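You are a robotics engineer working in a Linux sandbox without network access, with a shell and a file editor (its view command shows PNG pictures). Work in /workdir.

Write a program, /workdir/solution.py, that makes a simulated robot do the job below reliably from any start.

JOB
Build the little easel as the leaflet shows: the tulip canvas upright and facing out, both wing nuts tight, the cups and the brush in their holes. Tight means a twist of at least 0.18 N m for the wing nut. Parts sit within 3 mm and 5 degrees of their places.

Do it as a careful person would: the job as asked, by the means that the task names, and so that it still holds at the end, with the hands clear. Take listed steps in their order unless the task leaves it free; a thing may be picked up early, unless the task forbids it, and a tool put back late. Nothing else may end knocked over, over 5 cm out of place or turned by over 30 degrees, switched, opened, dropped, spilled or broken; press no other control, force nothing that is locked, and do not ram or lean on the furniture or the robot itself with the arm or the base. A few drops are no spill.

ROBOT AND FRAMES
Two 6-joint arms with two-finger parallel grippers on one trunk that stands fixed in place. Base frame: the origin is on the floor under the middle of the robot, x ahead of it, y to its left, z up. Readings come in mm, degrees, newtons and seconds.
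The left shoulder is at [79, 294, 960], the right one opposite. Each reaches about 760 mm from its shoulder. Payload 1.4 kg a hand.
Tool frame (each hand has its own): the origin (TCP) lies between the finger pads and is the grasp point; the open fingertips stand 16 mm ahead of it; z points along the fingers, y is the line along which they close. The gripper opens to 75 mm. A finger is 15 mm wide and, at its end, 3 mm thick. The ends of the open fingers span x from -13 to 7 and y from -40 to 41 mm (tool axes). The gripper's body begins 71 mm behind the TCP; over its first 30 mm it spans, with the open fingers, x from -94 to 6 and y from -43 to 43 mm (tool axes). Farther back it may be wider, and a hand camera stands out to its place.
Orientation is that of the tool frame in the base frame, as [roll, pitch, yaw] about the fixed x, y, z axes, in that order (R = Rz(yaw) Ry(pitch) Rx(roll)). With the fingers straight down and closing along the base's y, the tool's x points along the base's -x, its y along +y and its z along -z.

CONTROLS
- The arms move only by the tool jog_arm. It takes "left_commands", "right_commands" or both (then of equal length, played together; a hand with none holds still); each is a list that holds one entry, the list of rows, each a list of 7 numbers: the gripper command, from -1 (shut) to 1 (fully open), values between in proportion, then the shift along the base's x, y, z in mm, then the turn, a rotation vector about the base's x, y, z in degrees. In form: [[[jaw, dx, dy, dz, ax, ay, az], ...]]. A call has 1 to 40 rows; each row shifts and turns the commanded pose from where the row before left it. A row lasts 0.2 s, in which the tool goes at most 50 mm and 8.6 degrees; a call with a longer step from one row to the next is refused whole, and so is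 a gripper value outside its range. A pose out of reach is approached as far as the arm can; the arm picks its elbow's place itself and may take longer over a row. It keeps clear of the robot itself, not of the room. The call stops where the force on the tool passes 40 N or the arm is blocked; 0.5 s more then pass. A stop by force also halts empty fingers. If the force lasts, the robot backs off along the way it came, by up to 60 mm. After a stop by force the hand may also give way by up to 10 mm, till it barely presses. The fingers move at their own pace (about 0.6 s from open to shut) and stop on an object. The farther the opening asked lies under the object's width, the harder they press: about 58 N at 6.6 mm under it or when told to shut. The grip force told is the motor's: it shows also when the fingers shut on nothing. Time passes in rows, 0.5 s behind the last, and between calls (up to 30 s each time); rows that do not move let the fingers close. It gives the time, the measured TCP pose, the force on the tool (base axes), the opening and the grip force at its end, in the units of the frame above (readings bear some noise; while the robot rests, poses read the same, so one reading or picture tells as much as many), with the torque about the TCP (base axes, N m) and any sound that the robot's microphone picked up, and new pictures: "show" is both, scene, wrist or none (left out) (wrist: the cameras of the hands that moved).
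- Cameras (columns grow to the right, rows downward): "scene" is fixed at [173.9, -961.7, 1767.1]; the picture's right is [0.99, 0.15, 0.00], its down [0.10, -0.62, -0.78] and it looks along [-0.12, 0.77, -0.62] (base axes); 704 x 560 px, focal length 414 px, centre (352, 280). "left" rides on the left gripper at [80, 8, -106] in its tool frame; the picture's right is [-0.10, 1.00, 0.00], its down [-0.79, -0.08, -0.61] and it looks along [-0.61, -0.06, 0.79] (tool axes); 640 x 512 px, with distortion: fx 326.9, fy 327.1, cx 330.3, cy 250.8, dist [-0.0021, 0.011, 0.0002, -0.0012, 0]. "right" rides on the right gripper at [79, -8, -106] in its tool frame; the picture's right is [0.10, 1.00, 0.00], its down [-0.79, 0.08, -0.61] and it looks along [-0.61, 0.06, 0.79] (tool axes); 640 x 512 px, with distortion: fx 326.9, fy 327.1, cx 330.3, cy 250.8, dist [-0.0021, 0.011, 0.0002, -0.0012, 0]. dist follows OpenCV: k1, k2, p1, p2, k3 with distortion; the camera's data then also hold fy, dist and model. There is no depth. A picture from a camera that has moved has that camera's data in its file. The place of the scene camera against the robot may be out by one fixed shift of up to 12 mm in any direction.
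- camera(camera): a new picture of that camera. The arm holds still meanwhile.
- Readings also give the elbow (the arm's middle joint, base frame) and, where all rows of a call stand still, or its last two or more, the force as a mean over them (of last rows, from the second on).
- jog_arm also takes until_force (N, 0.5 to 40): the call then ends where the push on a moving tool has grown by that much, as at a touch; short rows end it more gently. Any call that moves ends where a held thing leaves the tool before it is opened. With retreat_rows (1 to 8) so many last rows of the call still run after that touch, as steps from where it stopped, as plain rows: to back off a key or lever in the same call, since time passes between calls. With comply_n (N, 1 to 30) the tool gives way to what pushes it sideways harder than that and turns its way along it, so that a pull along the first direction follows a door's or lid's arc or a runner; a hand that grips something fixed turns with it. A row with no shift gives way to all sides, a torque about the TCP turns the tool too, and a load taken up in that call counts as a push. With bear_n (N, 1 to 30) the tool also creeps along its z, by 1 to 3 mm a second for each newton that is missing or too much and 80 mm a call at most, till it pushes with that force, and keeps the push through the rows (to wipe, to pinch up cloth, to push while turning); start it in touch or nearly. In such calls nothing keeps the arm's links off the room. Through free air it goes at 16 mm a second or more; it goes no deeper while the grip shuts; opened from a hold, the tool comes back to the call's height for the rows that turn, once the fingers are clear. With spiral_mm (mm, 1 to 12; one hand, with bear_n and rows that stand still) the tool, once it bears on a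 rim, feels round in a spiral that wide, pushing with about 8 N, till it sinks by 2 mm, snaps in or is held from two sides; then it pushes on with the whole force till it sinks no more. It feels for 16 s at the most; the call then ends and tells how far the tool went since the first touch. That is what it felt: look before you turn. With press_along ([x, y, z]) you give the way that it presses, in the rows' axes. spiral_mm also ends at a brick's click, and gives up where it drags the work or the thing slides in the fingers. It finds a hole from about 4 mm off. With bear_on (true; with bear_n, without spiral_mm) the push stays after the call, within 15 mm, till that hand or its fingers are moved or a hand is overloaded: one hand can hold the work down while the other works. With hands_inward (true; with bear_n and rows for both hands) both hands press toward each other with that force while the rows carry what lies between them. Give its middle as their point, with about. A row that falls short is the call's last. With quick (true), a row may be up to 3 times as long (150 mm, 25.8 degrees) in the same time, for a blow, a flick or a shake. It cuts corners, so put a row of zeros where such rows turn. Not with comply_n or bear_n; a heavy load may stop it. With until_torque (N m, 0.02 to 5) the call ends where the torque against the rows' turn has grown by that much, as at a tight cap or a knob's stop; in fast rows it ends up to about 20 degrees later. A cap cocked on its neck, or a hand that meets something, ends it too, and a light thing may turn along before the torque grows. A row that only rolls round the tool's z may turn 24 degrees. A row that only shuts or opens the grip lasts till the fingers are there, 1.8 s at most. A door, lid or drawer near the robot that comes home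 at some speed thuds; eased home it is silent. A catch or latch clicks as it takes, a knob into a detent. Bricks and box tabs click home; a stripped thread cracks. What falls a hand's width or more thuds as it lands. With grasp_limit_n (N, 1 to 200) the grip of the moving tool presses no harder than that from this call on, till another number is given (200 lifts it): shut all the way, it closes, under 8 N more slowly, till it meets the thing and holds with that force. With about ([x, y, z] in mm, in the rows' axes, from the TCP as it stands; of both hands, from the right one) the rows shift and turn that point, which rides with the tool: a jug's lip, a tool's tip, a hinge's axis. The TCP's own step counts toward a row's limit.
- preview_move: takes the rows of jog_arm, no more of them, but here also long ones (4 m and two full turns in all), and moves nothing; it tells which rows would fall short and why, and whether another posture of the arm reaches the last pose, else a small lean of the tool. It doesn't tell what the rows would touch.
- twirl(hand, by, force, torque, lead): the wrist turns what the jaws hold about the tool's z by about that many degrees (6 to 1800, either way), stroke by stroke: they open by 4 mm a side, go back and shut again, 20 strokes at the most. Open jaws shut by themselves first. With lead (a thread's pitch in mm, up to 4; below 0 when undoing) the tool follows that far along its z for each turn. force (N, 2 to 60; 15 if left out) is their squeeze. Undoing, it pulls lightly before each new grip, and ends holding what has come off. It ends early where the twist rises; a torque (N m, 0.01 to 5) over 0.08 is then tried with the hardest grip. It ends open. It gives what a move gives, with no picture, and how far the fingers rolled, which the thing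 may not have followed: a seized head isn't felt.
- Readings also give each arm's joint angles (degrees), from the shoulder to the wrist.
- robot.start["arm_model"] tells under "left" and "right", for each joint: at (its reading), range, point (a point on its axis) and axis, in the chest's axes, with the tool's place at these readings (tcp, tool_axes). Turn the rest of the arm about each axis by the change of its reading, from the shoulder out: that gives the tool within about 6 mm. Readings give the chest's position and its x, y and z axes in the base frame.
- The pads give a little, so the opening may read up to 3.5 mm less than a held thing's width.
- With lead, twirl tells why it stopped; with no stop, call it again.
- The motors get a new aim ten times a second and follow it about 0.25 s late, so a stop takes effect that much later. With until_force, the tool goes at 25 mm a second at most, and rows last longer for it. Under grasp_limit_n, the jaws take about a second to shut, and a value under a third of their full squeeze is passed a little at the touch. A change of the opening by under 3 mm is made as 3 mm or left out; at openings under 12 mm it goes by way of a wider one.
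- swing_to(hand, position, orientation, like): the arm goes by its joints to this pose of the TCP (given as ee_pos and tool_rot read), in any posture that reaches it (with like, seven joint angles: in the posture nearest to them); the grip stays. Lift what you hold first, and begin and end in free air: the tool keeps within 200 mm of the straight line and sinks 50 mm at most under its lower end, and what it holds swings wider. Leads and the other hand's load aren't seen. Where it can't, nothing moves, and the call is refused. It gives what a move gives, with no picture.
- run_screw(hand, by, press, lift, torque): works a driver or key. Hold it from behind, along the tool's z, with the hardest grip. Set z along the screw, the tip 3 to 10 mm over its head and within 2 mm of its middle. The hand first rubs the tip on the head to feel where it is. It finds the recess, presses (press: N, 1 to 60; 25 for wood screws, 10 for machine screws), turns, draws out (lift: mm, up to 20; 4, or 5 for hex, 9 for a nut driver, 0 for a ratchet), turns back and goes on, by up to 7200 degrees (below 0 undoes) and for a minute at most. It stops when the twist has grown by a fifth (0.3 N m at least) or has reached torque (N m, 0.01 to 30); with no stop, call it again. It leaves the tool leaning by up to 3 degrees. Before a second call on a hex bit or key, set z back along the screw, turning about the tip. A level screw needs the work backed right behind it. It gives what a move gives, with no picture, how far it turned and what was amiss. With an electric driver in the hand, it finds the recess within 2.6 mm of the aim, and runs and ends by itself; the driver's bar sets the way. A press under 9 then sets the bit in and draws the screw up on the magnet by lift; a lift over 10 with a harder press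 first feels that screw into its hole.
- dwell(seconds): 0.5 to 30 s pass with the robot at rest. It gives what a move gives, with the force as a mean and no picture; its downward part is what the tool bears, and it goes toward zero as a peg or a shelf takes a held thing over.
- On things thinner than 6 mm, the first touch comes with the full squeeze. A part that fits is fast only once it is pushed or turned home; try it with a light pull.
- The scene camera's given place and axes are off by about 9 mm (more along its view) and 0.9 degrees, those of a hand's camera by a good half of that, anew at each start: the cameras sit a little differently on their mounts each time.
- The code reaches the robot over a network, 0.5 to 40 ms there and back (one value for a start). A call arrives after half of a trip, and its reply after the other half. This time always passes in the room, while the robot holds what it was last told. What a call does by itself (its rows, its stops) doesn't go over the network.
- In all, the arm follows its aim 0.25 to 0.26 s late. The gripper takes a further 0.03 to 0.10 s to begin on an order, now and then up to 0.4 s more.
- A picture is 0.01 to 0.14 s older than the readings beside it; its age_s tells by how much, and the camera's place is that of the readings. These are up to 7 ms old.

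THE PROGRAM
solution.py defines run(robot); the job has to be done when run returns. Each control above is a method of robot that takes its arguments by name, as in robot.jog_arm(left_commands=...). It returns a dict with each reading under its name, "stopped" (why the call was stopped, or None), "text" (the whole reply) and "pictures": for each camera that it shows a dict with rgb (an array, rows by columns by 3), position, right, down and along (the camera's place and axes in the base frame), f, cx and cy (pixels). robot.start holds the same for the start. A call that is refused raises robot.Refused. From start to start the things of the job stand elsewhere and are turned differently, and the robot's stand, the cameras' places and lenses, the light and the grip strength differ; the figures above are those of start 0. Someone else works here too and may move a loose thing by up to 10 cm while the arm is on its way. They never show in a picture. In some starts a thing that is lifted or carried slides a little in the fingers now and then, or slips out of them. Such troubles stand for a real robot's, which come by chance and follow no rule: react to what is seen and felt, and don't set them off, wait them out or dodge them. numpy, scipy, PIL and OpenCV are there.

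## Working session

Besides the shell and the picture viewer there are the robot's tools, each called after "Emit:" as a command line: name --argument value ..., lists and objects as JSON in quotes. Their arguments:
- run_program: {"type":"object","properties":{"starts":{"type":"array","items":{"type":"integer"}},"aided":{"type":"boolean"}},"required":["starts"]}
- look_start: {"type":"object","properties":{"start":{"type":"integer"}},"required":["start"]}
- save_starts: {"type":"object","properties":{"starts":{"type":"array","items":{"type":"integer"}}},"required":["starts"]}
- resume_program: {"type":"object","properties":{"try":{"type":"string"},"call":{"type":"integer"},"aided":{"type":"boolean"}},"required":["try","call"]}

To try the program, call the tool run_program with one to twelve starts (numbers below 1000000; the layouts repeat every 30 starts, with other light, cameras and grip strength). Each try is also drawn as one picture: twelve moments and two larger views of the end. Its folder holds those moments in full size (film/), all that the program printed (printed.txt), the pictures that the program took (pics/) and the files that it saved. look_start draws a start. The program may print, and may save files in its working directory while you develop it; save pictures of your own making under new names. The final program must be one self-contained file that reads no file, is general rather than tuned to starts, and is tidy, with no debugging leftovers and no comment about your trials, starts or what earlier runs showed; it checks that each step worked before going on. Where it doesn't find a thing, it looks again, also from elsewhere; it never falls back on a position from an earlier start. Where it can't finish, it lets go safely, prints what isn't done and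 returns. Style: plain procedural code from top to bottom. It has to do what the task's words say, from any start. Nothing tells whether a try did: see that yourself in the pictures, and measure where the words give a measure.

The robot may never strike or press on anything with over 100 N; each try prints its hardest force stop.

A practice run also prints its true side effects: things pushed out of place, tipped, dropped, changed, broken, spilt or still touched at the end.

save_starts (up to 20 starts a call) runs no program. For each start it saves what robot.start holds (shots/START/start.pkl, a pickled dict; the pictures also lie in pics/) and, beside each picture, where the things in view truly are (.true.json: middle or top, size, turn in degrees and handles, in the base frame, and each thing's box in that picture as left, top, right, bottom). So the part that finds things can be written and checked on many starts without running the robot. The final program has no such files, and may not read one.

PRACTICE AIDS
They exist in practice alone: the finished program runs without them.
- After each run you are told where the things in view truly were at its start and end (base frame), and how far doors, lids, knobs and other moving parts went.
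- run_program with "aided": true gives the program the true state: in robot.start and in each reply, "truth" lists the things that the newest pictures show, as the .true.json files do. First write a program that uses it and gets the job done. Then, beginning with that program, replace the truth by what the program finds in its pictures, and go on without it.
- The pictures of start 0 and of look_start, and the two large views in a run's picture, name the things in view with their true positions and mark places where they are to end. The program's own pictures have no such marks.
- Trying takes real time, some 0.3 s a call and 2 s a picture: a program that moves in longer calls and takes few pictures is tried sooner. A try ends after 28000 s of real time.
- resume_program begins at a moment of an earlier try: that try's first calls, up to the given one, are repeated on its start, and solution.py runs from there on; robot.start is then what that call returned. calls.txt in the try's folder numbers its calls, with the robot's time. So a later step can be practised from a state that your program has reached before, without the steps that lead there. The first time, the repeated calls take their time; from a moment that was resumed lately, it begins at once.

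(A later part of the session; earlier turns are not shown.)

```bash
cd /workdir; sed -n 1,560p src/work.py
```

```text
# ---------------------------------------------------------------- going places

def load_of(hand):
    held = S['held']
    if held is None or held['hand'] != hand:
        return None
    balls = fill(held['model'])
    return np.column_stack([apply(held['pose'], balls[:, :3]), balls[:, 3]])


def travel(hand, T, width=None):
    """Takes the tool to T on a way that is free of all that is known, the slower the less room there is."""
    if hand in S['adrift']:
        anchor(hand)
    load, start, boxes = load_of(hand), angles(hand), obstacles(hand)
    path = route(hand, start, solve_arm(hand, T)[0], width or opening(hand), boxes, load)
    if path is None:
        raise Trouble('no free way for the ' + hand + ' arm')
    q = finely([start] + path, 7)
    free = minimum_filter1d(clearance(hand, q, width or opening(hand), boxes, load), 13)
    rows = np.cumsum(1 / np.clip(free / 4, 2.5, 10)).astype(int)
    S['goal'][hand], S['lag'][hand] = T, np.zeros(6)
    aims = in_rows(hand, beyond(hand, q[np.diff(rows, append=-1) != 0]), (42, 7.5) if load is None else (30, 6))
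    if len(aims) > 1:
        aims = np.concatenate([aims[:-1], between(aims[-2], aims[-1], 6)[[2, 4, 5]]])
    if not send(hand, aims, width) or hand not in S['adrift'] and norm(gap(tool(hand), T)[:3]) > 16:
        log('stopped off', gap(T, tool(hand)))
        anchor(hand)
        S['goal'][hand] = tool(hand)
        raise Trouble('the ' + hand + ' arm was stopped on its way')
    if hand in S['adrift']:
        anchor(hand)
        S['goal'][hand] = tool(hand)


def posture(hand, x, y, z, yaw, pitch):
    """A tool pose given for the left hand, mirrored for the right one."""
    return shift(x, SIDE[hand] * y, z) @ rz(SIDE[hand] * yaw) @ ry(-pitch) @ frame(R=DOWN)


def park(hand):
    T = posture(hand, 250, 480, 1000, 30, 10)
    if norm(gap(tool(hand), T)[:3]) > 30:
        travel(hand, T, 75)


def effort(hand, poses, width, boxes, least=2.0):
    """How awkward it is to pass through poses (stations, candidates, 4, 4); infinite where it can't be done."""
    q, slack = solve_arm(hand, poses)
    slack = slack.min(0)
    cost = np.full(len(slack), np.inf)
    for some in np.array_split(np.nonzero(slack > 3)[0], len(slack) // 3000 + 1):
        if len(some):
            free, bulk = np.reshape(clearances(hand, q[:, some].reshape(-1, 6), width, boxes), (2, len(q), -1)).min(1).clip(1)
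            cost[some] = np.where(free > least, 8 / (slack[some] - 1) + 5 / free + 20 / (bulk + 6) - 0.43, np.inf)
    return cost


# ---------------------------------------------------------------- looking closely

def firmness(pose, shifts, turns):
    """A prior in a model's own frame, from spreads along and about the axes that its pose is given in."""
    R = np.kron(np.eye(2), pose[:3, :3])
    return R.T @ np.diag(1 / np.square([*shifts, *turns])) @ R


def in_front(view, name):
    """The other things, as they might hide this one in the view."""
    others = [(thing['model'], inv(view['pose']) @ thing['pose']) for key, thing in S['things'].items() if key != name]
    held, other = S['held'], OTHER[view['hand']]
    if held:
        others.append((held['model'], inv(view['pose']) @ tool(held['hand']) @ held['pose']))
    return others + [(PLATFORM, inv(view['pose'])), (bulky(round(opening(other)), other), inv(view['pose']) @ tool(other))]


def sight(view, name, reach=0, slack=4.0, rise=1.0):
    """Fits a thing that rests on the table to the view, near where it was last seen.

    The brush and the canvas may lean in their holders; they then count as standing straight where the fingers would take them.
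    """
    thing, others = S['things'][name], in_front(view, name)

    def fitted(pose, tilt):
        prior = inv(view['pose']) @ pose
        start = best_shift(view, thing['model'], prior, reach, others) if reach else prior
        hold = firmness(pose, (slack, slack, rise), (tilt, tilt, slack))
        result = fit(view, thing['model'], start, hold, others, (6, 4, 2.5, 1.5, 1, 0.8) if reach else (2.5, 1.5, 1, 0.8), prior)
        return dict(result, pose=view['pose'] @ result['C'])

    result = fitted(thing['pose'], 0.3)
    if result['support'] < 0.75 and thing['kind'] in LEANS and thing['pose'][2, 2] > 0.9:
        best = max((fitted(thing['pose'] @ shift(z=z) @ frame(R=rot(lean)) @ shift(z=-z), 2) for lean in LEANS[name] for z in (0, 70)),
                   key=lambda r: r['support'])
        if best['support'] > max(result['support'] + 0.12, 0.7):
            result = dict(best, pose=frame(apply(best['pose'], 70 * UP) - 70 * UP) @ rz(yaw_of(best['pose'])))
    log_fit(view, name, thing['model'], result, others, gap(thing['pose'], result['pose']))
    return result


LEANS = {'brush': apply(rz(np.arange(0, 360, 60)), (4.5, 0, 0)), 'canvas': np.outer((-10, -5, 5, 10), (1, 0, 0))}


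def lookouts(hand, point, distance, boxes, count=500):
    """Tool poses, in free air and within reach, from which the hand's camera sees the point."""
    chance = S['chance']
    heading = np.degrees(np.arctan2(point[1] - 300 * SIDE[hand], point[0] - 60))
    turn = rz(heading + chance.uniform(-110, 110, count)) @ ry(chance.uniform(-60, 20, count)) @ rx(chance.uniform(-30, 30, count))
    poses = frame(point) @ turn @ frame(R=DOWN) @ shift(0.37 * distance - 80, 0, 106 - 0.93 * distance)
    return poses[np.isfinite(effort(hand, poses[None], 75, boxes, 25)) & (poses[:, 2, 3] > TABLE + 80)]


def look_at(hand, name, distance):
    """A view of the thing from where most of it is in sight: from that distance, or from farther if that shows much more."""
    thing, boxes = S['things'][name], obstacles(hand)
    point = thing['pose'][:3, 3]
    poses = np.concatenate([lookouts(hand, point, distance + more, boxes, 1500)[:10] for more in (0, 40, 80, 120)])
    views = [dict(S['blank'][hand], pose=T @ S['mount'][hand]) for T in poses]
    shown = [len(contour(view, thing['model'], inv(view['pose']) @ thing['pose'], in_front(view, name))[0])
             / norm(view['pose'][:3, 3] - point) for view in views]
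    if shown:
        travel(hand, poses[np.argmax(shown)], 75)
    return look(hand)


def study_base(hand, count):
    """Looks at the base from postures unlike those before, which teaches the arm's errors."""
    for _ in range(count):
        poses = lookouts(hand, S['things']['base']['pose'][:3, 3], 250, obstacles(hand))
        if len(poses) == 0:
            return
        before = np.array([np.zeros(6)] + [s['q'] for s in S['sights'] if s['hand'] == hand])
        travel(hand, poses[norm(solve_arm(hand, poses)[0][:, None] - before).min(1).argmax()], 75)
        view = look(hand)
        result = fit(view, BASE, best_shift(view, BASE, inv(view['pose']) @ S['marks'][-1], 25), [15, 15, 15, 4, 4, 4],
                     in_front(view, 'base'), (6, 4, 2.5, 1.5, 1, 0.8))
        log_fit(view, 'study', BASE, result, (), gap(S['marks'][-1], view['pose'] @ result['C']))
        if result['support'] > 0.75 and result['count'] > 100:
            note_sight(view, result, len(S['marks']) - 1)
            calibrate()
            S['things']['base']['pose'] = S['marks'][-1]
        elif result['support'] < 0.5 and result['count'] > 100:
            S['doubts'].add('base')
            raise Trouble('the base is not where it was')


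# ---------------------------------------------------------------- choosing a grip

def grip_poses(kind):
    return np.array([grip['pose'] for grip in KINDS[kind]['grips']])


def wide(kind, askew=0.0):
    """The opening with which the fingers come down on a part, when turned askew to it by so many degrees."""
    a, width = np.radians(abs(askew)), KINDS[kind]['grips'][0]['width']
    return width + 16 + 150 * a if kind == 'canvas' else (width + 24 * np.sin(a)) / np.cos(a) + 16 - 8 * (a > 0)


def way_up(kind, T, askew):
    """The shift from the grip to where the tool hovers; it slants for a canvas tilted in its slot, and by the robot's platform."""
    across = T[..., :3, 1]
    if kind == 'canvas' and askew:
        return 30 * unit(UP - across * across[..., 2:])
    away = ([1, 0, 0] - across * across[..., :1]) * [1, 1, 0]
    return HOVER * unit(UP + away * np.clip((215 - T[..., 0, 3:]) / 50, 0, 1))


def both_hands(function, *arguments):
    return [np.array(part) for part in zip(*[function(hand, *arguments) for hand in SIDE])]


def distrust(hand, T):
    """The extra cost of tool poses like those that have failed in this step."""
    return sum(3 * np.exp(-norm((T - move['T']) * [3, 3, 3, 0.02]).sum(-1)) for move in S['failed'] if move['hand'] == hand)


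def pick_costs(hand, kind, poses, boxes, askew=0.0):
    """For each pose of a part and each grip: the least cost of taking it so, and the tool's pose for that.

    A part that is gripped askew turns into line as the fingers shut: the canvas tilts in its slot, all else turns on the table.
    """
    G, same = grip_poses(kind), KINDS[kind]['same']
    T = poses[:, None, None] @ same[:, None] @ G
    pivots = frame(apply(T, PAD[:3, 3])) if kind != 'canvas' else poses[:, None, None] @ shift(z=6.5) @ ry(90)
    T = pivots @ rz(askew) @ inv(pivots) @ T
    cost = np.full(T.shape[:3], np.inf)
    some = (T[..., 2, 2] < -0.3) & (np.abs(T[..., 2, 1]) < 0.22) & (wide(kind, askew) <= 75)
    lifts = frame(np.array([0, 0.45, 1])[:, None, None] * way_up(kind, T[some], askew))
    cost[some] = effort(hand, lifts @ T[some], wide(kind, askew), boxes)
    if kind == 'washer':
        cost[some] += effort(hand, T[some][None], 20, boxes, 1.5) / 2 + 10 * (apply(T[some], (0, 0, 16))[:, 2] < TABLE + 1.5)
    cost += distrust(hand, T)
    best = cost.argmin(1)
    index = np.arange(len(poses))[:, None], best, np.arange(len(G))
    return cost[index], T[index]


def place_costs(hand, step, things):
    """For each grip: the least cost of putting the part in its place with it, and the part's goal in the base for that."""
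    kind = step['kind']
    G, width = grip_poses(kind), KINDS[kind]['grips'][0]['width']
    goals = step['goal'] @ (spins(rz, 15) if kind == 'nut' else KINDS[kind]['same'])
    stations = [frame(step['out'] * height) for height in np.linspace(5 * (kind in ('washer', 'nut')), step['lead'], 4)]
    stations += [frame(step['hover'])]
    T = (things['base']['pose'] @ np.array(stations))[:, None, None] @ goals[:, None] @ G
    boxes = scenery(things) + [(np.eye(4), np.array(ROBOT[0][0]) - 15, np.array(ROBOT[0][1]) + 15)]
    cost = effort(hand, T.reshape(len(stations), -1, 4, 4), min(width + 8, 75), boxes, 1.2).reshape(T.shape[1:3]) + distrust(hand, T[0])
    after = both_hands(pinch_costs if kind == 'peg' else wrench_costs, step, things, 3)[0].min() / 2 if kind in ('peg', 'nut') else 0
    return cost.min(0) + own_costs(kind) + after, goals[cost.argmin(0)]


def grip_costs(kind, boxes):
    """The grips' own costs; infinite for those in which the hand would meet these boxes of the part."""
    balls = np.vstack([hand_balls(round(wide(kind))), [87, 0, -115, 24]])
    free = room(apply(grip_poses(kind), balls[:, :3]), balls[:, 3], boxes)
    return np.array([grip['cost'] for grip in KINDS[kind]['grips']]) + np.where(free > 2, 0, np.inf)


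@functools.lru_cache(20)
def own_costs(kind):
    return grip_costs(kind, boxes_of(KINDS[kind]['model'], np.eye(4)))


@functools.lru_cache(20)
def built(count):
    """The easel after so many steps, less a part that is then to be checked again."""
    steps = [step for k, step in enumerate(STEPS[:count]) if not any(later['goal'] is step['goal'] for later in STEPS[k + 1:count + 1])]
    return joined((BASE, np.eye(4)), *[(KINDS[step['kind']]['model'], step['goal']) for step in steps])


def steps_left():
    return [step for k, step in enumerate(STEPS[S['done']:]) if k == 0 or 'again' not in step]


def easel(pose):
    """The base with all that has been fitted to it; it is recognised by its own edges alone."""
    return {'kind': 'base', 'model': dict(BASE, solids=built(S['done'] + bool(S['riding']))['solids']), 'pose': pose}


def scene_at(site, step):
    """The easel at the site as it will be before the step, with all that will still be in its holder then."""
    count = [other is step for other in STEPS].index(True)
    gone = [other['kind'] for other in STEPS[:count + 1]]
    things = {name: thing for name, thing in S['things'].items() if thing['kind'] in HOLDERS + STORED and thing['kind'] not in gone}
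    return dict(things, base={'model': built(count), 'pose': site})


def last_step(kind):
    return [step for step in STEPS if step['kind'] in kind][-1]


def free_spots(kind, boxes, count=160):
    """Poses in which such a part could rest on the table with room about it."""
    model = KINDS[kind]['model']
    balls, chance = fill(model, 30), np.random.default_rng(S['done'] + len(S['failed']))
    x, y, yaw = chance.uniform([240, -560, 0], [520, 560, 360], (4000, 3)).T
    poses = shift(x, y, TABLE) @ rz(yaw) @ centred(model, KINDS[kind]['rest'])
    centres = apply(poses, balls[:, :3])
    free = room(centres, balls[:, 3], boxes, 35) * on_table(centres, 35).all(1)
    order = np.argsort(-free, kind='stable')[:count]
    return poses[order[free[order] > 5]]


def next_move(name, step, things, keep_off=()):
    """The cheapest next move of the part among these things: into the easel, or to a spot from which it gets there.

    Without a step the part is only put by for later, clear of the boxes keep_off.
    """
    kind, pose, boxes = S['things'][name]['kind'], S['things'][name]['pose'][None], scenery(things)

    def move(cost, T, askew=0.0, **target):
        side, grip = np.unravel_index(cost.argmin(), cost.shape)
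        return dict(name=name, cost=cost.min(), hand=list(SIDE)[side], grip=KINDS[kind]['grips'][grip], T=T[side, 0, grip], askew=askew,
                    **{key: value[side, grip] for key, value in target.items()})

    take, T = both_hands(pick_costs, kind, pose, boxes)
    finish, goals, tipped = take[:, 0] + np.inf, T[:, 0], kind == 'tipped cup'
    if not tipped:
        finish, goals = both_hands(place_costs, step or last_step(kind), things if step else scene_at(S['site'], last_step(kind)))
    moves = [move(take[:, 0] + finish + (0 if step else np.inf), T, goal=goals)]
    if moves[0]['cost'] < 5 or np.isinf(finish).all() and not tipped:
        return moves[0]
    later = boxes + boxes_of(built(len(STEPS)), S['site'])
    pegs_due = any(other['kind'] == 'peg' for other in steps_left())
    taken = later + list(keep_off) + [(inv(S['site']), *box) for box in ELBOW_ROOM[:1 + pegs_due]]
    spots = np.concatenate([free_spots(way, taken) for way in [kind, 'cup'][:1 + tipped]])
    if len(spots) == 0:
        return moves[0]
    at_spot, tools = both_hands(pick_costs, kind, spots, later)
    for _ in range(3):
        to_go = np.where(tipped & (spots[:, 2, 2] > 0.9), 0, (at_spot + finish[:, None]).min((0, 2)))
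        onward = at_spot + own_costs(kind) + to_go[:, None] + (8 if kind in STORED else 3)
        finish = np.minimum(finish, onward.min(1))
    spot = np.take_along_axis(tools, onward.argmin(1)[:, None, :, None, None], 1)[:, 0] @ inv(grip_poses(kind))
    moves.append(move(take[:, 0] + onward.min(1), T, spot=spot))
    for askew in np.outer(KINDS[kind].get('askew', (8, 16, 25, 35)), (1, -1)).ravel():
        if min(m['cost'] for m in moves) > 9 + abs(askew) / 8 + 5 * (kind in STORED):
            take, T = both_hands(pick_costs, kind, pose, boxes, askew)
            extra = abs(askew) / 2 if kind == 'canvas' else 2 + abs(askew) / 8
            moves.append(move(take[:, 0] + onward.min(1) + extra, T, askew, spot=spot))
    return min(moves, key=lambda m: m['cost'])


def neighbours(points, *but):
    """The parts that can be put aside, each after its distance from the points, the nearest first."""
    return sorted((norm(apply(thing['pose'], thing['model']['points'])[:, None] - points).min(), name)
                  for name, thing in without(*but).items() if thing['kind'] not in ('base', 'washer', 'brush') + HOLDERS)


def plan_move(name, step, keep_off=(), waiting=()):
    """The part's next move or, if other parts are in its way, the next move of one of these."""
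    move, things = next_move(name, step, without(name), keep_off), S['things']
    if move['cost'] < 20 or len(waiting) > 1:
        return move
    near = [things[name]['pose'][:3, 3]] + [apply(S['site'], spot) for spot in ((0, -110, 0), (-170, 30, 0), (170, 30, 0)) if step]
    blockers = [other for _, other in neighbours(near, name, *waiting)[:6]]
    easier = next_move(name, step, without(name, *blockers), keep_off)
    if not easier['cost'] + 12 < move['cost']:
        return move
    for other in blockers[::-1]:
        fewer = [blocker for blocker in blockers if blocker != other]
        trial = next_move(name, step, without(name, *fewer), keep_off) if fewer else move
        if trial['cost'] < easier['cost'] + 8:
            blockers, easier = fewer, trial
    keep_off = list(keep_off) + arm_boxes(easier['hand'], solve_arm(easier['hand'], easier['T'])[0])
    firsts = [plan_move(other, None, keep_off, (*waiting, name)) for other in blockers]
    moves = [dict(first, cost=first['cost'] + easier['cost'] + 8 * (len(blockers) - 1)) for first in firsts]
    return min(moves + [move], key=lambda option: option['cost'])


def fingers_behind(hand, point, ahead, top, boxes, count):
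    """Poses in which the shut fingers, just over the table, would first touch a part up to that high at the point.

    Gives them with the way up from there and the height of the touch. Where room is scarce, more are drawn round the roomiest.
    """
    balls, heading = hand_balls(0), np.degrees(np.arctan2(point[1] - 300 * SIDE[hand], point[0] - 60))
    leans = S['chance'].uniform([-140, -64, -62, 5], [140, 40, 62, top + 5], (count, 4))
    for spread in (5, 3, 2, 0):
        turns = rz(heading + leans[:, 0]) @ ry(leans[:, 1]) @ rx(leans[:, 2]) @ frame(R=DOWN)
        at = apply(turns, balls[:, :3])
        height = at[..., 2] - (at[..., 2] - balls[:, 3]).min(1, keepdims=True) + 1.5
        first = np.arange(len(at)), np.where(height < leans[:, 3:], at @ ahead + balls[:, 3], -np.inf).argmax(1)
        T = frame(point * [1, 1, 0] + (TABLE + height[first])[:, None] * UP - at[first] - balls[first[1], 3:] * ahead) @ turns
        up = 12 * UP - 20 * T[:, :3, 2]
        q, slack = solve_arm(hand, frame([up, 0 * up]) @ T)
        slack -= 360 * (balls[(height - balls[:, 3]).argmin(1), 3] > 3)
        some = np.argsort(-slack.min(0))[:max((slack.min(0) > 0).sum(), 1)]
        ease = np.minimum(slack[:, some], clearance(hand, q[:, some].reshape(-1, 6), 0, boxes).reshape(2, -1)).min(0)
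        if (ease > 5).sum() > 8 or ease.max() < -4 * spread:
            break
        leans = np.tile(leans[some[np.argsort(-ease)[:10]]], (25, 1))
        leans[10:, :3] += S['chance'].normal(0, spread, leans[10:, :3].shape)
    some = some[ease > 2]
    return T[some], up[some], height[first][some]


def pushes(kind, pose, boxes, tries):
    """The pushes that a part can be given, square to a side: at the middle they shift it, near one end they turn it about the other."""
    model, found = KINDS[kind]['model'], []
    middle, own = apply(pose, KINDS[kind]['middle']) * [1, 1, 0] + (TABLE + 4) * UP, boxes_of(model, pose)
    balls, size, core = fill(model, 12), np.ptp(bounds(model)), [(T, low + 1.5, high - 1.5) for T, low, high in own]
    centres, gone = apply(pose, balls[:, :3]), np.arange(0, min(1.3 * size + 10, 110), 18)
    for turn, end in itertools.product(range(0, 360, 90 if size > 60 else 30), (0, -1, 1)):
        ahead, across = rz(yaw_of(pose @ inv(KINDS[kind]['rest'])) + turn)[:3, :2].T
        length = np.ptp(centres @ across)
        if end and length < 60:
            continue
        ray = middle + 0.3 * end * length * across - np.arange(150.0)[:, None] * ahead
        start = ray[np.nonzero(room(ray[:, None], np.zeros(1), own) < 6)[0].max()]
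        pivot = middle - (0.45 * end * length or 1e5) * across
        motions = frame(pivot) @ rz(-np.degrees(gone / ((start - pivot) @ across))) @ frame(-pivot)
        free = room(apply(motions, centres), balls[:, 3], boxes)
        count = np.cumprod((free > np.minimum(free[0] - 1 + gone / 6, 5)) & on_table(apply(motions, centres), -20).all(1)).sum()
        path = apply(motions, start) - start + 6 * ahead
        far = norm(np.abs(apply(motions, middle)[:, :2]) - [60, 300]).clip(480)
        toil = 3 + gone / 60 + (far - far[0]).clip(0) / 3
        for hand in list(SIDE) * int(count > 1):
            T, up, height = fingers_behind(hand, start, ahead, centres[:, 2].max() + 5 - TABLE, boxes + core, tries)
            if len(T) == 0:
                continue
            cost = effort(hand, frame([up, 0 * up]) @ T, 0, boxes, 4) + height / 8
            cost += effort(hand, frame([up, up / 2, 0 * up]) @ T, 0, own, 2.5) / 4
            some, worst = np.argsort(cost)[:40], 0
            for k in range(1, count):
                worst = np.maximum(worst, effort(hand, (frame(path[k]) @ T[some])[None], 0, boxes, 4))
                best = (cost[some] + worst).argmin()
                found.append(dict(cost=cost[some[best]] + worst[best] + toil[k], hand=hand, T=T[some[best]], askew=0.0,
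                                  up=up[some[best]], path=path[:k + 1], motion=motions[k], pose=motions[k] @ pose))
    return [push for push in found if np.isfinite(push['cost'])]


def plan_push(name):
    """The first of up to three pushes that bring a part to where it can be gripped, or None."""
    kind, boxes = S['things'][name]['kind'], scenery(without(name))
    plans = [dict(name=name, pose=S['things'][name]['pose'], cost=0)]
    for _ in range(3):
        plans = [{**push, **plan, 'pose': push['pose'], 'cost': plan['cost'] + push['cost']}
                 for plan in plans for push in pushes(kind, plan['pose'], boxes, max(14000 // len(plans) ** 2, 500))]
        if not plans:
            break
        poses = np.array([plan['pose'] for plan in plans])
        cost = np.min([(both_hands(pick_costs, kind, poses, boxes, askew)[0] + own_costs(kind)).min((0, 2)) + abs(askew) / 5
                       for askew in (0, -16, 16)], 0) * 2 + [plan['cost'] for plan in plans]
        if np.isfinite(cost.min()):
            return plans[cost.argmin()]
        plans = [plans[k] for k in np.random.default_rng(0).permutation(len(plans))[:20]]
    return None


def make_room(name, keep_off):
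    """The move of a neighbour that leaves no room for a push, or None."""
    points = apply(S['things'][name]['pose'], S['things'][name]['model']['points'])
    keep_off = list(keep_off) + [(np.eye(4), points.min(0) - 130, points.max(0) + 130)]
    moves = (next_move(other, None, without(other), keep_off) for distance, other in neighbours(points, name) if distance < 130)
    return next((move for move in moves if np.isfinite(move['cost'])), None)


def any_move(names, step, keep_off=()):
    """The cheapest next move of one of these parts; failing that, a push for a part that is hard to grip where it lies."""
    move = min((plan_move(name, step, keep_off) for name in names), key=lambda move: move['cost'])
    for name in dict.fromkeys([*names, move['name']]) if move['cost'] > 40 else ():
        kind, pose = S['things'][name]['kind'], S['things'][name]['pose']
        take = both_hands(pick_costs, kind, pose[None], scenery(without(name)))[0] + own_costs(kind)
        if kind not in STORED + ('cup',) and take.min() > 8:
            first = plan_push(name) or np.isinf(move['cost']) and make_room(name, keep_off)
            if first:
                return first
    return move


HOLDERS = ('rack', 'stand', 'leaflet')
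STORED = ('canvas', 'washer', 'brush')
# What the hands need free round the easel: before it, and at its sides till the pegs are in.
ELBOW_ROOM = np.array([[(-130, -230, 12), (130, 0, 200)], [(-215, -70, -8), (215, 130, 200)]])
HOVER = 45.0


# ---------------------------------------------------------------- taking and putting

def retreat(hand, distance=HOVER):
    """Draws the hand straight back to where it has most room."""
    T, boxes = tool(hand), obstacles(hand)
    ways = unit([UP, UP - T[:3, 2], -T[:3, 2], -T[:3, 2] * [1, 1, 0.2]])
    q, slack = solve_arm(hand, frame(ways * np.linspace(0.15, 1, 6)[:, None, None] * distance) @ T)
    free = clearance(hand, q.reshape(-1, 6), opening(hand), boxes, load_of(hand)).reshape(6, -1)
    score = np.minimum(free.min(0), 3) * 10 + free[-1] + 10 * np.minimum(slack.min(0), 0)
    S['goal'][hand] = T
    glide(hand, frame(ways[score.argmax()] * distance) @ T, 8)


def close_look(move, up, width):
    """Hovers over the part, and gives the move's tool pose anew for where the part is seen to be."""
    hand, name, thing = move['hand'], move['name'], S['things'][move['name']]
    park(OTHER[hand])
    roomy = clearance(hand, solve_arm(hand, frame([0.7 * up, up]) @ move['T'])[0], 75, obstacles(hand)).min() > 8
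    S['failed'].append(move)
    travel(hand, frame(up) @ move['T'], 75 if roomy else width)
    view = tinted(look(hand))
    result = sight(view, name, 21)
    if result['support'] < 0.7 and 'hunted' in thing:
        higher = sight(view, name, 36, 4, 7)
        result = higher if higher['support'] > max(result['support'] + 0.2, 0.65) else result
    least = (0.7 if np.ptp(bounds(thing['model'])) > 60 else 0.55) - 0.15 * ('hunted' in thing)
    if result['count'] < 25 or result['support'] < least and 'hunted' in thing:
        other = sight(tinted(look_at(hand, name, 170)), name, 21)
        result = other if result['count'] < 25 or other['support'] > 0.75 else result
        travel(hand, frame(up) @ move['T'], width)
    if result['support'] < least:
        S['doubts'].add(name)
        raise Trouble('the ' + name + ' is not where it was')
    S['failed'].pop()
    before, slid = thing['pose'], gap(thing['pose'], result['pose'])
    thing['pose'] = nudged(before, slid[[0, 1, 5]])
    return shift(z=slid[2]) @ thing['pose'] @ inv(before) @ move['T']


def push(move):
    """Sets the shut fingers down behind the part and pushes it over the table."""
    hand, name, path, up = (move[key] for key in ('hand', 'name', 'path', 'up'))
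    T, thing, ahead = close_look(move, up, 0), S['things'][name], unit(path[-1] - path[-2])
    glide(hand, frame(up) @ T, width=0)
    settle(hand, T, (0, 0, 16), 1.2, tries=3, step=6)
    drive(hand, frame(path) @ T, ahead * KINDS[thing['kind']]['weight'] / 2, pace=(5, 3))
    log('pushed along', path[-1], gap(T, tool(hand)))
    S['doubts'].add(name)
    S['failed'].append(move)
    glide(hand, frame(-7 * ahead) @ S['goal'][hand], 4)
    thing['pose'] = move['motion'] @ thing['pose']
    retreat(hand, 30)


def grasp(move):
    """Takes hold of a part as planned, after a close look at it. Gives the way up from there."""
    hand, name, grip, askew = (move[key] for key in ('hand', 'name', 'grip', 'askew'))
    thing = S['things'][name]
    kind, up = KINDS[thing['kind']], way_up(thing['kind'], move['T'], askew)
    T = close_look(move, up, wide(thing['kind'], askew))
    S['failed'].append(move)
    glide(hand, frame(up * 0.6) @ T, width=wide(thing['kind'], askew))
    settle(hand, frame(6 * unit(up)) @ T, PAD[:3, 3], 1.2, tries=3)
    settle(hand, T, PAD[:3, 3], 0.8, tries=3)
    if grip['dip']:
        glide(hand, shift(z=-grip['dip']) @ T, 1.5)
    set_grip(hand, 0, 2, grasp_limit_n=kind.get('force', 200))
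    log('gripped', name, opening(hand), S['now'][hand + '_gripper_force'], off_by(hand, T, PAD[:3, 3]))
    if not grip['width'] - 4.5 < opening(hand) < (wide(thing['kind'], askew) - 4 if askew else grip['width'] + 2 + 3 * (name == 'base')):
        set_grip(hand, wide(thing['kind'], askew))
        S['doubts'].add(name)
        raise Trouble('the fingers missed the ' + name)
    S['failed'].pop()
    pose = inv(grip['pose'])
    slid = gap(pose @ frame(kind['middle']), inv(tool(hand)) @ T @ pose @ frame(kind['middle'])) * [1, 0, 1, 0, 1, 0]
    pose = frame(apply(pose, kind['middle']) + slid[:3], rot(slid[3:]) @ pose[:3, :3]) @ inv(frame(kind['middle']))
    S['held'] = dict(S['things'].pop(name), name=name, hand=hand, pose=pose, taken=pose, weight=kind['weight'],
                     width=min(opening(hand), grip['width'] - 2), source=thing['pose'])
    return up


def pick(move):
    hand, up = move['hand'], grasp(move)
    if move['askew']:
        relax(hand)
    load, lifts = load_of(hand), frame(np.array([[0.3], [0.5], [0.75], [1]]) * up) @ S['goal'][hand]
    free = room(apply(lifts, load[:, :3]), load[:, 3], scenery({})) > 4
    glide(hand, lifts[max(np.cumprod(free).sum() - 1, 0)], 8)
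    log('lifted', gap(S['goal'][hand], tool(hand)))


def let_go(hand):
    held, S['held'] = S['held'], None
    drive(hand, [S['goal'][hand]] * 3, width=min(opening(hand) + 10, 75))
    return held


def put_down(hand, pose):
    """Sets the held part down on the table at pose; if it meets something early for the second time, it is left there."""
    held = S['held']
    T = pose @ inv(held['pose'])
    travel(hand, shift(z=HOVER) @ T)
    try:
        settle(hand, shift(z=6) @ T, PAD[:3, 3], 1.5, tries=2)
        glide(hand, shift(z=-1) @ T, 3)
    except Trouble:
        if S['held'] is None or 'balked' not in held:
            held['balked'] = True
            raise
        S['doubts'].add(held['name'])
    let_go(hand)
    S['things'][held['name']] = new_thing(held['kind'], pose)
    retreat(hand)


def easel_parts(step):
    """The model, in the base's frame, of what the step's part fits into, and how well its place is known.

    The uprights have play, so only the edges near the mouth count for what goes onto them.
    """
    model, mouths = built(S['done']), apply(frame(step['out'] * step['lead']) @ step['goal'], np.array(step['tips'], float))
    height = mouths[0, 2]
```

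```bash
cd /workdir; cat src/parts.py; cat src/dev3.py; cat tmp/t182.py; cat tmp/ed1.py
```

```text
LEAFLET = shape(8, outline([(-210, 0, 1), (210, 0, 1), (210, 167, 265), (-210, 167, 265)]),
                *[{'solids': [solid([(x, y, z) for x in (-210, 210) for z in (low, low + 33) for y in (0.63 * z + 1, 193)])]}
                  for low in range(0, 264, 33)])


def grips(spots, yaws, pitches, width, lying=np.eye(4), best=0, dip=0):
    """Ways to hold a part: the tool's pose in the part's frame, the width held and a cost.

    A spot is (x, y, height of the lowest fingertip corner, cost); with a pitch over 0 the hand leans to its camera's side.
    Before they shut, the fingers go down by a further dip, where they may touch what the part lies on.
    """
    found = []
    for (x, y, z, cost), yaw, pitch in itertools.product(spots, yaws, pitches):
        p = np.radians(pitch)
        z = z + 6 * np.cos(p) + max(7 * np.sin(p), -3.5 * np.sin(p))
        pose = inv(lying) @ shift(x, y, z) @ rz(yaw) @ ry(-pitch) @ frame(R=DOWN) @ inv(PAD)
        found.append({'pose': pose, 'width': width, 'dip': dip, 'cost': cost + ((pitch - best) / 45) ** 2})
    return found


def spins(turn, step, about_point=(0, 0, 0)):
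    return frame(about_point) @ turn(np.arange(0, 360, step)) @ inv(frame(about_point))


PAD = shift(-1.5, 0, 10)
PITCHES = (-32, -24, -16, -8, 0, 10, 20, 30, 38, 45, 51)
LYING = shift(z=7.8) @ ry(90)
ONLY = np.eye(4)[None]

# For each kind of part: its model, how it rests on the table, the turns that leave it the same, and the ways to hold it.
KINDS = {
    'base': dict(model=BASE, colour='wood', levels=(5, 24), weight=1.5, middle=(0, -50, -5), rest=shift(z=26), same=ONLY,
                 grips=grips([(0, -50, -10, 0)], (90, -90), PITCHES[1:], 58.5, best=15)),
    'upright': dict(model=UPRIGHT, colour='wood', levels=(3, 12), weight=0.33, middle=(0, 0, 70), rest=LYING, same=spins(rz, 180),
                    grips=grips([(z, 0, 2.5, abs(z - 70) / 80) for z in (45, 70, 95)], (0, 180), PITCHES + (42, 48), 15.6, LYING)
                    + [grip for s in (-1, 1) for grip in grips([(3.9, 19 * s, 2.5, 2)], (90 * s,), (-40,) + PITCHES[:4], 7.4, LYING, -20)]),
    'peg': dict(model=PEG, colour='dark', levels=(4, 10), weight=0.03, middle=(0, -9, 0), rest=shift(z=7), same=spins(ry, 90),
                grips=grips([(0, -13, -4.8, 0)], (90, -90), PITCHES + (48,), 13.8)),
    'ledge': dict(model=LEDGE, colour='wood', levels=(3, 24), weight=1.3, middle=(0, -10, 12), rest=shift(), same=ONLY,
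                  grips=grips([(x, -10.3, 9, abs(x) / 60) for x in (-78, -72, -35, 0, 35, 72, 78)], (0, 180), PITCHES + (48,), 50.8)),
    'canvas': dict(model=CANVAS, colour='paper', levels=(40, 75, 88), weight=0.6, middle=(0, 0, 45), rest=shift(), same=ONLY,
                   askew=(3, 6, 8, 10), grips=grips([(x, 0, 68, abs(x) / 40) for x in (-60, -45, -30, -20, -10, 0, 10, 20, 30, 45, 60)],
                                                    (0, 180), PITCHES + (60, 70), 12)),
    'clamp': dict(model=CLAMP, colour='dark', levels=(2, 10), weight=0.62, middle=(0, -15, 6), rest=shift(), same=ONLY,
                  grips=grips([(x, -14.6, 2.5, abs(x) / 30) for x in (-25, -12, 0, 12, 25)], (0, 180), PITCHES, 56)),
    'crossbar': dict(model=CROSSBAR, colour='wood', levels=(2, 10), weight=0.25, middle=(0, 0, 6), rest=shift(), same=spins(rz, 180),
                     grips=grips([(x, 0, 2.5, abs(x) / 30) for x in (-25, -12, 0, 12, 25)], (0,), PITCHES, 22)),
    'washer': dict(model=WASHER, askew=(), colour='steel', levels=(1,), weight=0.04, force=20, middle=(0, 0, 1), rest=shift(),
                   same=spins(rz, 10), grips=grips([(0, 0, -3, 0)], (0,), (-16, -8, 0), 20, best=8, dip=1.5)
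                   + grips([(1, 0, -4.5, 0)], (0,), (10, 20, 30, 38), 20, best=8, dip=1.5) + grips([(2, 0, 3, 4)], (0,), (5, 12, 20), 20, dip=5)),
    'nut': dict(model=NUT, askew=(8, 16, 25, 35, 45), colour='brass', levels=(4, 9), weight=0.15, middle=(0, 0, 7), rest=shift(),
                same=spins(rz, 180), grips=grips([(0, 0, 1.5, 0)], (0,), (-37,) + PITCHES[:6], 13.8, best=25)
                + grips([(1.2, 0, 1.5, 0)], (0,), PITCHES[6:], 13.8, best=25)),
    'cup': dict(model=CUP, askew=(), colour='blue', levels=(5, 38), weight=0.15, force=12, middle=(0, 0, 20), rest=shift(), same=spins(rz, 15),
                grips=grips([(0, 0, 25, 0)], (0,), PITCHES, 33, best=15)),
    'brush': dict(model=BRUSH, askew=(), colour='red', levels=(4,), weight=0.06, middle=(0, 0, 65), rest=shift(z=4.8) @ ry(90),
                  same=spins(rz, 15), grips=grips([(0, 0, 55, 0)], (0,), PITCHES, 9.6, best=30)),
    'rack': dict(model=RACK, colour='wood', levels=(1, 7), rest=shift()),
    'stand': dict(model=joined((STAND, np.eye(4)), (CANVAS, shift(z=5))), sign=block(-50, 50, -21, -7, 0, 18), colour='wood',
                  levels=(3, 15), rest=shift()),
    'leaflet': dict(model=LEAFLET, colour='paper', levels=(0,), rest=shift()),
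}
KINDS['tipped cup'] = dict(KINDS['cup'], askew=(8, 16, 25), levels=(10, 22), rest=shift(z=16.5) @ ry(90),
                           grips=grips([(26, 0, 7, 0)], (0, 180), PITCHES + (42, 48), 33, shift(z=16.5) @ ry(90)))


LIMIT = 4
def run(robot):
    import glob
    t = robot.start['time']; found = []
    for d in sorted(glob.glob('/workdir/runs/0*')):
        if os.path.exists(d + '/calls.txt') and int(d.split('/')[-1][:3]) >= 40:
            for line in open(d + '/calls.txt'):
                w = line.split()
                if w and w[0].isdigit() and abs(float(w[1]) - t) < 0.06 and os.path.exists(d + '/state_%s.pk' % w[0]): found.append((int(w[0]), d))
    n, d = max(found)
    restore(robot, d + '/state_%d.pk' % n); log('resumed', d, n)
    if 'adrift' not in S: S.update(adrift={'left', 'right'}, chance=np.random.default_rng(0), home=S['marks'][-1])
    S.setdefault('fitted', {}); LIMIT = 6 if S['done'] < 6 else 10
    try:
        while S['done'] < LIMIT: finish_step()
        print('done', S['done'])
    except Trouble as trouble: print('stopped', trouble)
    for hand in SIDE: park(hand); look(hand)
    log_truth(); log_end()
# leaning washer: is it found in the pictures of a run, and can it be picked?
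exec(open('/workdir/fake.py').read().split('def look(hand)')[0])
def full(v):
    w=make_view({'rgb':cv2.imread(v['file'])[:,:,::-1],'f':v['fx'],'fy':v['fy'],'cx':v['cx'],'cy':v['cy'],'dist':v['dist']}); w.update(v)
    w['blocked']=cover(w,gripper(round(v['opening'])),inv(v['mount']),3); return w
d='runs/055_start329'; vs=loadall(d+'/views.pk'); fs=[f for n,f in sorted((int(os.path.basename(f).split('_')[0]),f) for f in glob.glob(d+'/pics/*.png')) if n>0]
assert len(vs)==len(fs)
for v,f in zip(vs,fs): v['file']=f
print(sorted(int(f.split('_')[-1][:-3]) for f in glob.glob(d+'/state_*.pk') if 490<int(f.split('_')[-1][:-3])<620))
VERB[0]=0
def log(*a):
    if a[0]=='locate': print(*a)
for pair in ((581,583),):
    restore(None,d+'/state_591.pk'); name='washer 1'; lost=S['things'].pop(name); t0=time.time()
    views=[full(v) for v in vs if v['n'] in pair]
    locate(views,name,[lost['pose']]+on_rack('washer')+at_stud(STEPS[S['done']]))
    if name in S['things']:
        P=inv(S['things']['base']['pose'])@S['things'][name]['pose']; print(apply(P,(0,0,1)),P[:3,2],time.time()-t0)
print(S['things']['base']['pose'][:3,3],yaw_of(S['things']['base']['pose']))
for done in (8,9):
    S['done']=done; S['things']['base']=easel(S['things']['base']['pose']); row=[]; S['failed']=[]
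    for P in at_stud(STEPS[done])[::2]:
        S['things'][name]=new_thing('washer',P); m=next_move(name,STEPS[done],without(name)); row.append('%s%.0f%s'%(m['hand'][0],m['cost'],'' if 'goal' in m else 'mv'))
    print(row)
import re
def sub(path, old, new, count=1):
    s=open(path).read()
    assert s.count(old)>=1, (path, old[:60])
    assert count!=1 or s.count(old)==1, ('many', path, old[:60])
    open(path,'w').write(s.replace(old,new))
def cut(path, start, end, new=''):
    s=open(path).read(); i=s.index(start); j=s.index(end,i) if end else len(s)
    open(path,'w').write(s[:i]+new+s[j:])
W,J,F,C,P='src/work.py','src/job.py','src/find.py','src/ctl.py','src/plan.py'
```

```bash
cd /workdir; sed -n 170,314p src/find.py; sed -n 1150,1176p src/work.py; grep -n "WASHER\|CROSSBAR\|UPRIGHT =" src/models.py
```

```text
SPOTS = GRID[30::8, ::8].reshape(-1, 3) + 8 * UP


def look_round(wanted, nearest):
    """Takes a view, from that distance or farther, of as much as it can of the spots of the table that are wanted."""
    options = []
    for hand in SIDE:
        for point, distance in zip(S['chance'].choice(SPOTS, 6, p=wanted / wanted.sum()), nearest + np.array([0, 0, 60, 60, 120, 180])):
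            for T in lookouts(hand, point, distance, scenery(S['things']) + S['keep_off'])[:5]:
                view = dict(S['blank'][hand], pose=T @ S['mount'][hand])
                options.append((wanted @ np.minimum(pixels(view, SPOTS, covered(view))[1], (240 / nearest) ** 2), hand, T))
    for _, hand, T in sorted(options, key=lambda option: -option[0])[:5]:
        with contextlib.suppress(Trouble):
            park(OTHER[hand])
            travel(hand, T, 75)
            return [look(hand)]
    return []


def on_rack(kind):
    """The free places on the rack where a washer might lie or the brush might stand."""
    seats = [(x, y, 16) for x in (-10, 0, 10) for y in (-55, -100)] + [(x, y, 8) for x in (-15, -5, 5, 15) for y in (-32, -38, -72, -82, -116)]
    if kind == 'brush':
        return [S['things']['rack']['pose'] @ shift(z=4)]
    taken = np.array([thing['pose'][:3, 3] for thing in S['things'].values()])
    return [pose for pose in S['things']['rack']['pose'] @ frame(seats) if norm(pose[:3, 3] - taken).min() > 18]


def at_stud(step):
    """The poses in which the step's washer may lean against its stud, or lie on or beside it."""
    poses = np.concatenate([spins(rz, 20) @ shift(4, 0, 9) @ ry(60) @ shift(z=-1), shift(np.array([-22, -14, 0, 14, 22]))])
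    return list(S['things']['base']['pose'] @ step['goal'] @ poses) if step['kind'] == 'washer' else []


def hunt(name, views=()):
    """Looks for a thing till it is found: round where it was, wherever else it could lie, and closely at what is like it."""
    views, wanted, hints = list(views), on_table(SPOTS, 15) * np.clip(8 - SPOTS[:, 0] / 100, 1e-3, 1), []
    lost = S['things'].get(name)
    if lost:
        corners = apply(lost['pose'], np.vstack([body['corners'] for body in lost['model']['solids']]))
        if corners[:, 2].max() > TABLE + 20:
            views += [look_at(hand, name, 170) for hand in SIDE if lost['kind'] == 'washer' and corners[:, 2].min() > TABLE + 150]
            for hand in SIDE:
                park(hand)
            S['keep_off'] = [(np.eye(4), corners.min(0) - [100, 100, 0], corners.max(0) + [100, 100, 0])]
        hints = [S['things'].pop(name)['pose']] + (on_rack(lost['kind']) if lost['kind'] in ('washer', 'brush') else [])
        hints += at_stud(STEPS[S['done']]) if lost['kind'] == 'washer' else []
        wanted *= 0.01 + np.exp(-(norm((SPOTS - corners.mean(0))[:, :2]) / 90) ** 2)
    fresh, suspects, visited = views, [], [np.zeros(3)]
    for attempt in range(16):
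        for some in ([views, fresh][:1 + (len(views) > len(fresh))] if fresh else []):
            suspects = (locate(some, name, hints, 0.85 - 0.011 * attempt) if name not in S['things'] else []) + suspects
        if name in S['things']:
            S['things'][name]['hunted'] = True
            if name == 'canvas':
                turn_tulips_front(views, lost['pose'][:3, 1])
            S['doubts'].discard(name)
            S['keep_off'] = []
            return views
        for view in fresh:
            wanted *= np.exp(-2.5 * pixels(view, SPOTS, covered(view))[1].clip(0, 1))
        if suspects and 2 * len(visited) < attempt + 3:
            visited.append(min(suspects, key=lambda spot: (norm(spot - visited) < 25).sum()))
            fresh = look_round(np.exp(-norm(SPOTS - visited[-1]) / 15), 170)
        else:
            fresh = look_round(wanted, 220)
        views = views + fresh
    S['things'].update({name: lost} if lost else {})
    raise Trouble('the ' + name + ' was not found')


def facing(view):
    """Over 0 if the view bears out the way that the canvas faces, with red tulips on its front and a plain back; 0 if no face shows."""
    pose = S['things']['canvas']['pose']
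    C = inv(view['pose']) @ pose
    square = unit(inv(C)[:3, 3] - 55 * UP)[1]
    face = np.stack(np.meshgrid(np.arange(-62, 63, 2), [6 * np.sign(square)], np.arange(34, 81, 2)), -1).reshape(-1, 3)
    uv, weight = pixels(view, apply(pose, face), view['blocked'])
    for model, D in in_front(view, 'canvas'):
        weight *= ~hidden(apply(inv(D) @ C, face), inv(D)[:3, 3], model['solids'], 1)
    if (weight > 0).mean() < 0.6 or abs(square) < 0.3:
        return 0
    level = np.log(sample(cv2.GaussianBlur(np.float32(view['rgb']), (0, 0), 0.7), uv[weight > 0]) + 3)
    red = level[:, 0] - level[:, 1]
    log('tulips', square, (weight > 0).mean(), (red > np.median(red) + 0.35).mean())
    return -square * np.sign((red > np.median(red) + 0.35).mean() - 0.04)


def turn_tulips_front(views, back=np.zeros(3)):
    """Gives the canvas the pose, of the two that its outline allows, that has the tulips on its front.

    The way that its back faced before, if known, counts as well.
    """
    thing = S['things']['canvas']
    if sum(facing(view) for view in views) + 0.35 * thing['pose'][:3, 1] @ back < 0:
        thing['pose'] = thing['pose'] @ rz(180)


SURVEY = [(250, 440, 990, -70, 0), (400, 370, 1020, 5, 25), (300, 330, 1000, 0, 0), (300, 200, 990, -90, 0),
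          (330, 110, 1000, -80, 22), (400, 110, 1020, -15, 25), (310, 100, 990, -20, 0)]
SOUGHT = ['leaflet', 'ledge', 'rack', 'clamp', 'upright 1', 'upright 2', 'crossbar', 'stand',
          'cup 1', 'cup 2', 'peg 1', 'peg 2', 'nut 1', 'nut 2']


def add_contents(name, views):
    """Adds the parts that a holder holds."""
    things = S['things']
    if name == 'stand':
        things['stand']['model'] = STAND
        things['canvas'] = new_thing('canvas', things['stand']['pose'] @ shift(z=5))
        turn_tulips_front(views)
    if name == 'rack':
        for part, seat in (('brush', (0, 0, 4)), ('washer 1', (0, -55, 16)), ('washer 2', (0, -100, 16))):
            things[part] = new_thing(part.split()[0], things['rack']['pose'] @ shift(*seat))


def survey():
    """Learns the arms' errors and finds all that is on the table: first what shows clearly, since one wooden bar is much like another."""
    views = []
    park('right')
    for hand in SIDE:
        park(hand)
        find_camera(hand)
        for place in SURVEY:
            with contextlib.suppress(Trouble):
                travel(hand, posture(hand, *place))
                views.append(look(hand))
        park(hand)
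    find_table(views)
    for _ in range(6):
        if learn_from_base(views):
            break
        views += look_round(on_table(SPOTS, 15) * 1.0, 300)
    else:
        raise Trouble('the base was not found')
    find_table(views)
    for name in SOUGHT:
        locate(views, name, least=0.85 if name == 'leaflet' else 0.95)
        if name in S['things']:
            add_contents(name, views)
    for name in SOUGHT:
        if name not in S['things']:
            views = hunt(name, views)
            add_contents(name, views)
    log('things', {name: np.round([*thing['pose'][:2, 3], yaw_of(thing['pose'])]).tolist() for name, thing in S['things'].items()}, S['table'])
            log('screwed', S['things'][name]['turned'])
            return True
    raise Trouble('the ' + name + ' could not be tightened')


# ---------------------------------------------------------------- the leaflet's steps

def step(kind, place, lead, hover, tips=((0, 0, 0),), out=UP, force=(2.5, 5, 10), sense=1, bite=3.2, finish=press_home,
         leans=((1, 1), (1, -1), (-1, -1), (-1, 1))):
    return dict(kind=kind, goal=shift(*place), lead=lead, hover=np.array(hover, float), tips=tips, out=np.array(out, float),
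                force=force, sense=sense, bite=bite, finish=finish, leans=leans)


ENDS = [(x, 0, 0) for x in POSTS]
ONE_WAY = ((1, -1), (-1, -1))
WASHERS = [step('washer', (x, 35, 172), 11, (0, 0, 36), sense=-1, bite=2.8, finish=drop_home) for x in POSTS]
NUTS = [step('nut', (x, 35, 174), 9, (0, 0, 34), sense=-1, bite=0.8, finish=caught) for x in POSTS]
# The second washer lies loose while the first nut is turned, so it is checked again after that.
STEPS = ([step('upright', (x, 35, 0), 18, (0, 0, 48), [(0, 0, -18)]) for x in POSTS[::-1]]
         + [step('peg', (x, 27.2, 22), 20, (0, -42, 18), [(0, 20, 0)], (0, -1, 0), (2.5, 3, 3.5),
                 bite=1.2, finish=twist_in, leans=ONE_WAY) for x in POSTS]
         + [step('ledge', (0, 35, 29), 131, (0, 0, 178), ENDS, sense=-1),
            step('canvas', (0, 16.3, 42), 13, (0, -22, 42), ENDS, finish=centre_home, leans=ONE_WAY),
            step('clamp', (0, 35, 132), 28, (0, 0, 75), ENDS, sense=-1),
            step('crossbar', (0, 35, 160), 23, (0, 0, 48), ENDS, sense=-1)]
         + WASHERS + [NUTS[0], dict(WASHERS[1], again=True), NUTS[1]]
         + [step('cup', (x, -50, -20), 20, (0, 0, 48)) for x in (-45, 45)] + [step('brush', (103, -48, -20), 20, (0, 0, 48))])
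46:UPRIGHT = shape(2, block(-5.7, 5.7, -5.8, 5.8, -18, 0), block(-7.7, 7.7, -23.7, 23.7, 0.2, 7.6), block(-7.8, 7.8, -7.8, 7.8, 0.2, 159.9),
53:CROSSBAR = shape(3, block(-71.9, 71.9, -10.9, 10.9, 0.5, 11.8), *[ring((x, 0, 11.8), 3.64) for x in POSTS])
57:WASHER = shape(1, rod((0, 0, 0), (0, 0, 2), 10), ring((0, 0, 2), 3.4))
```

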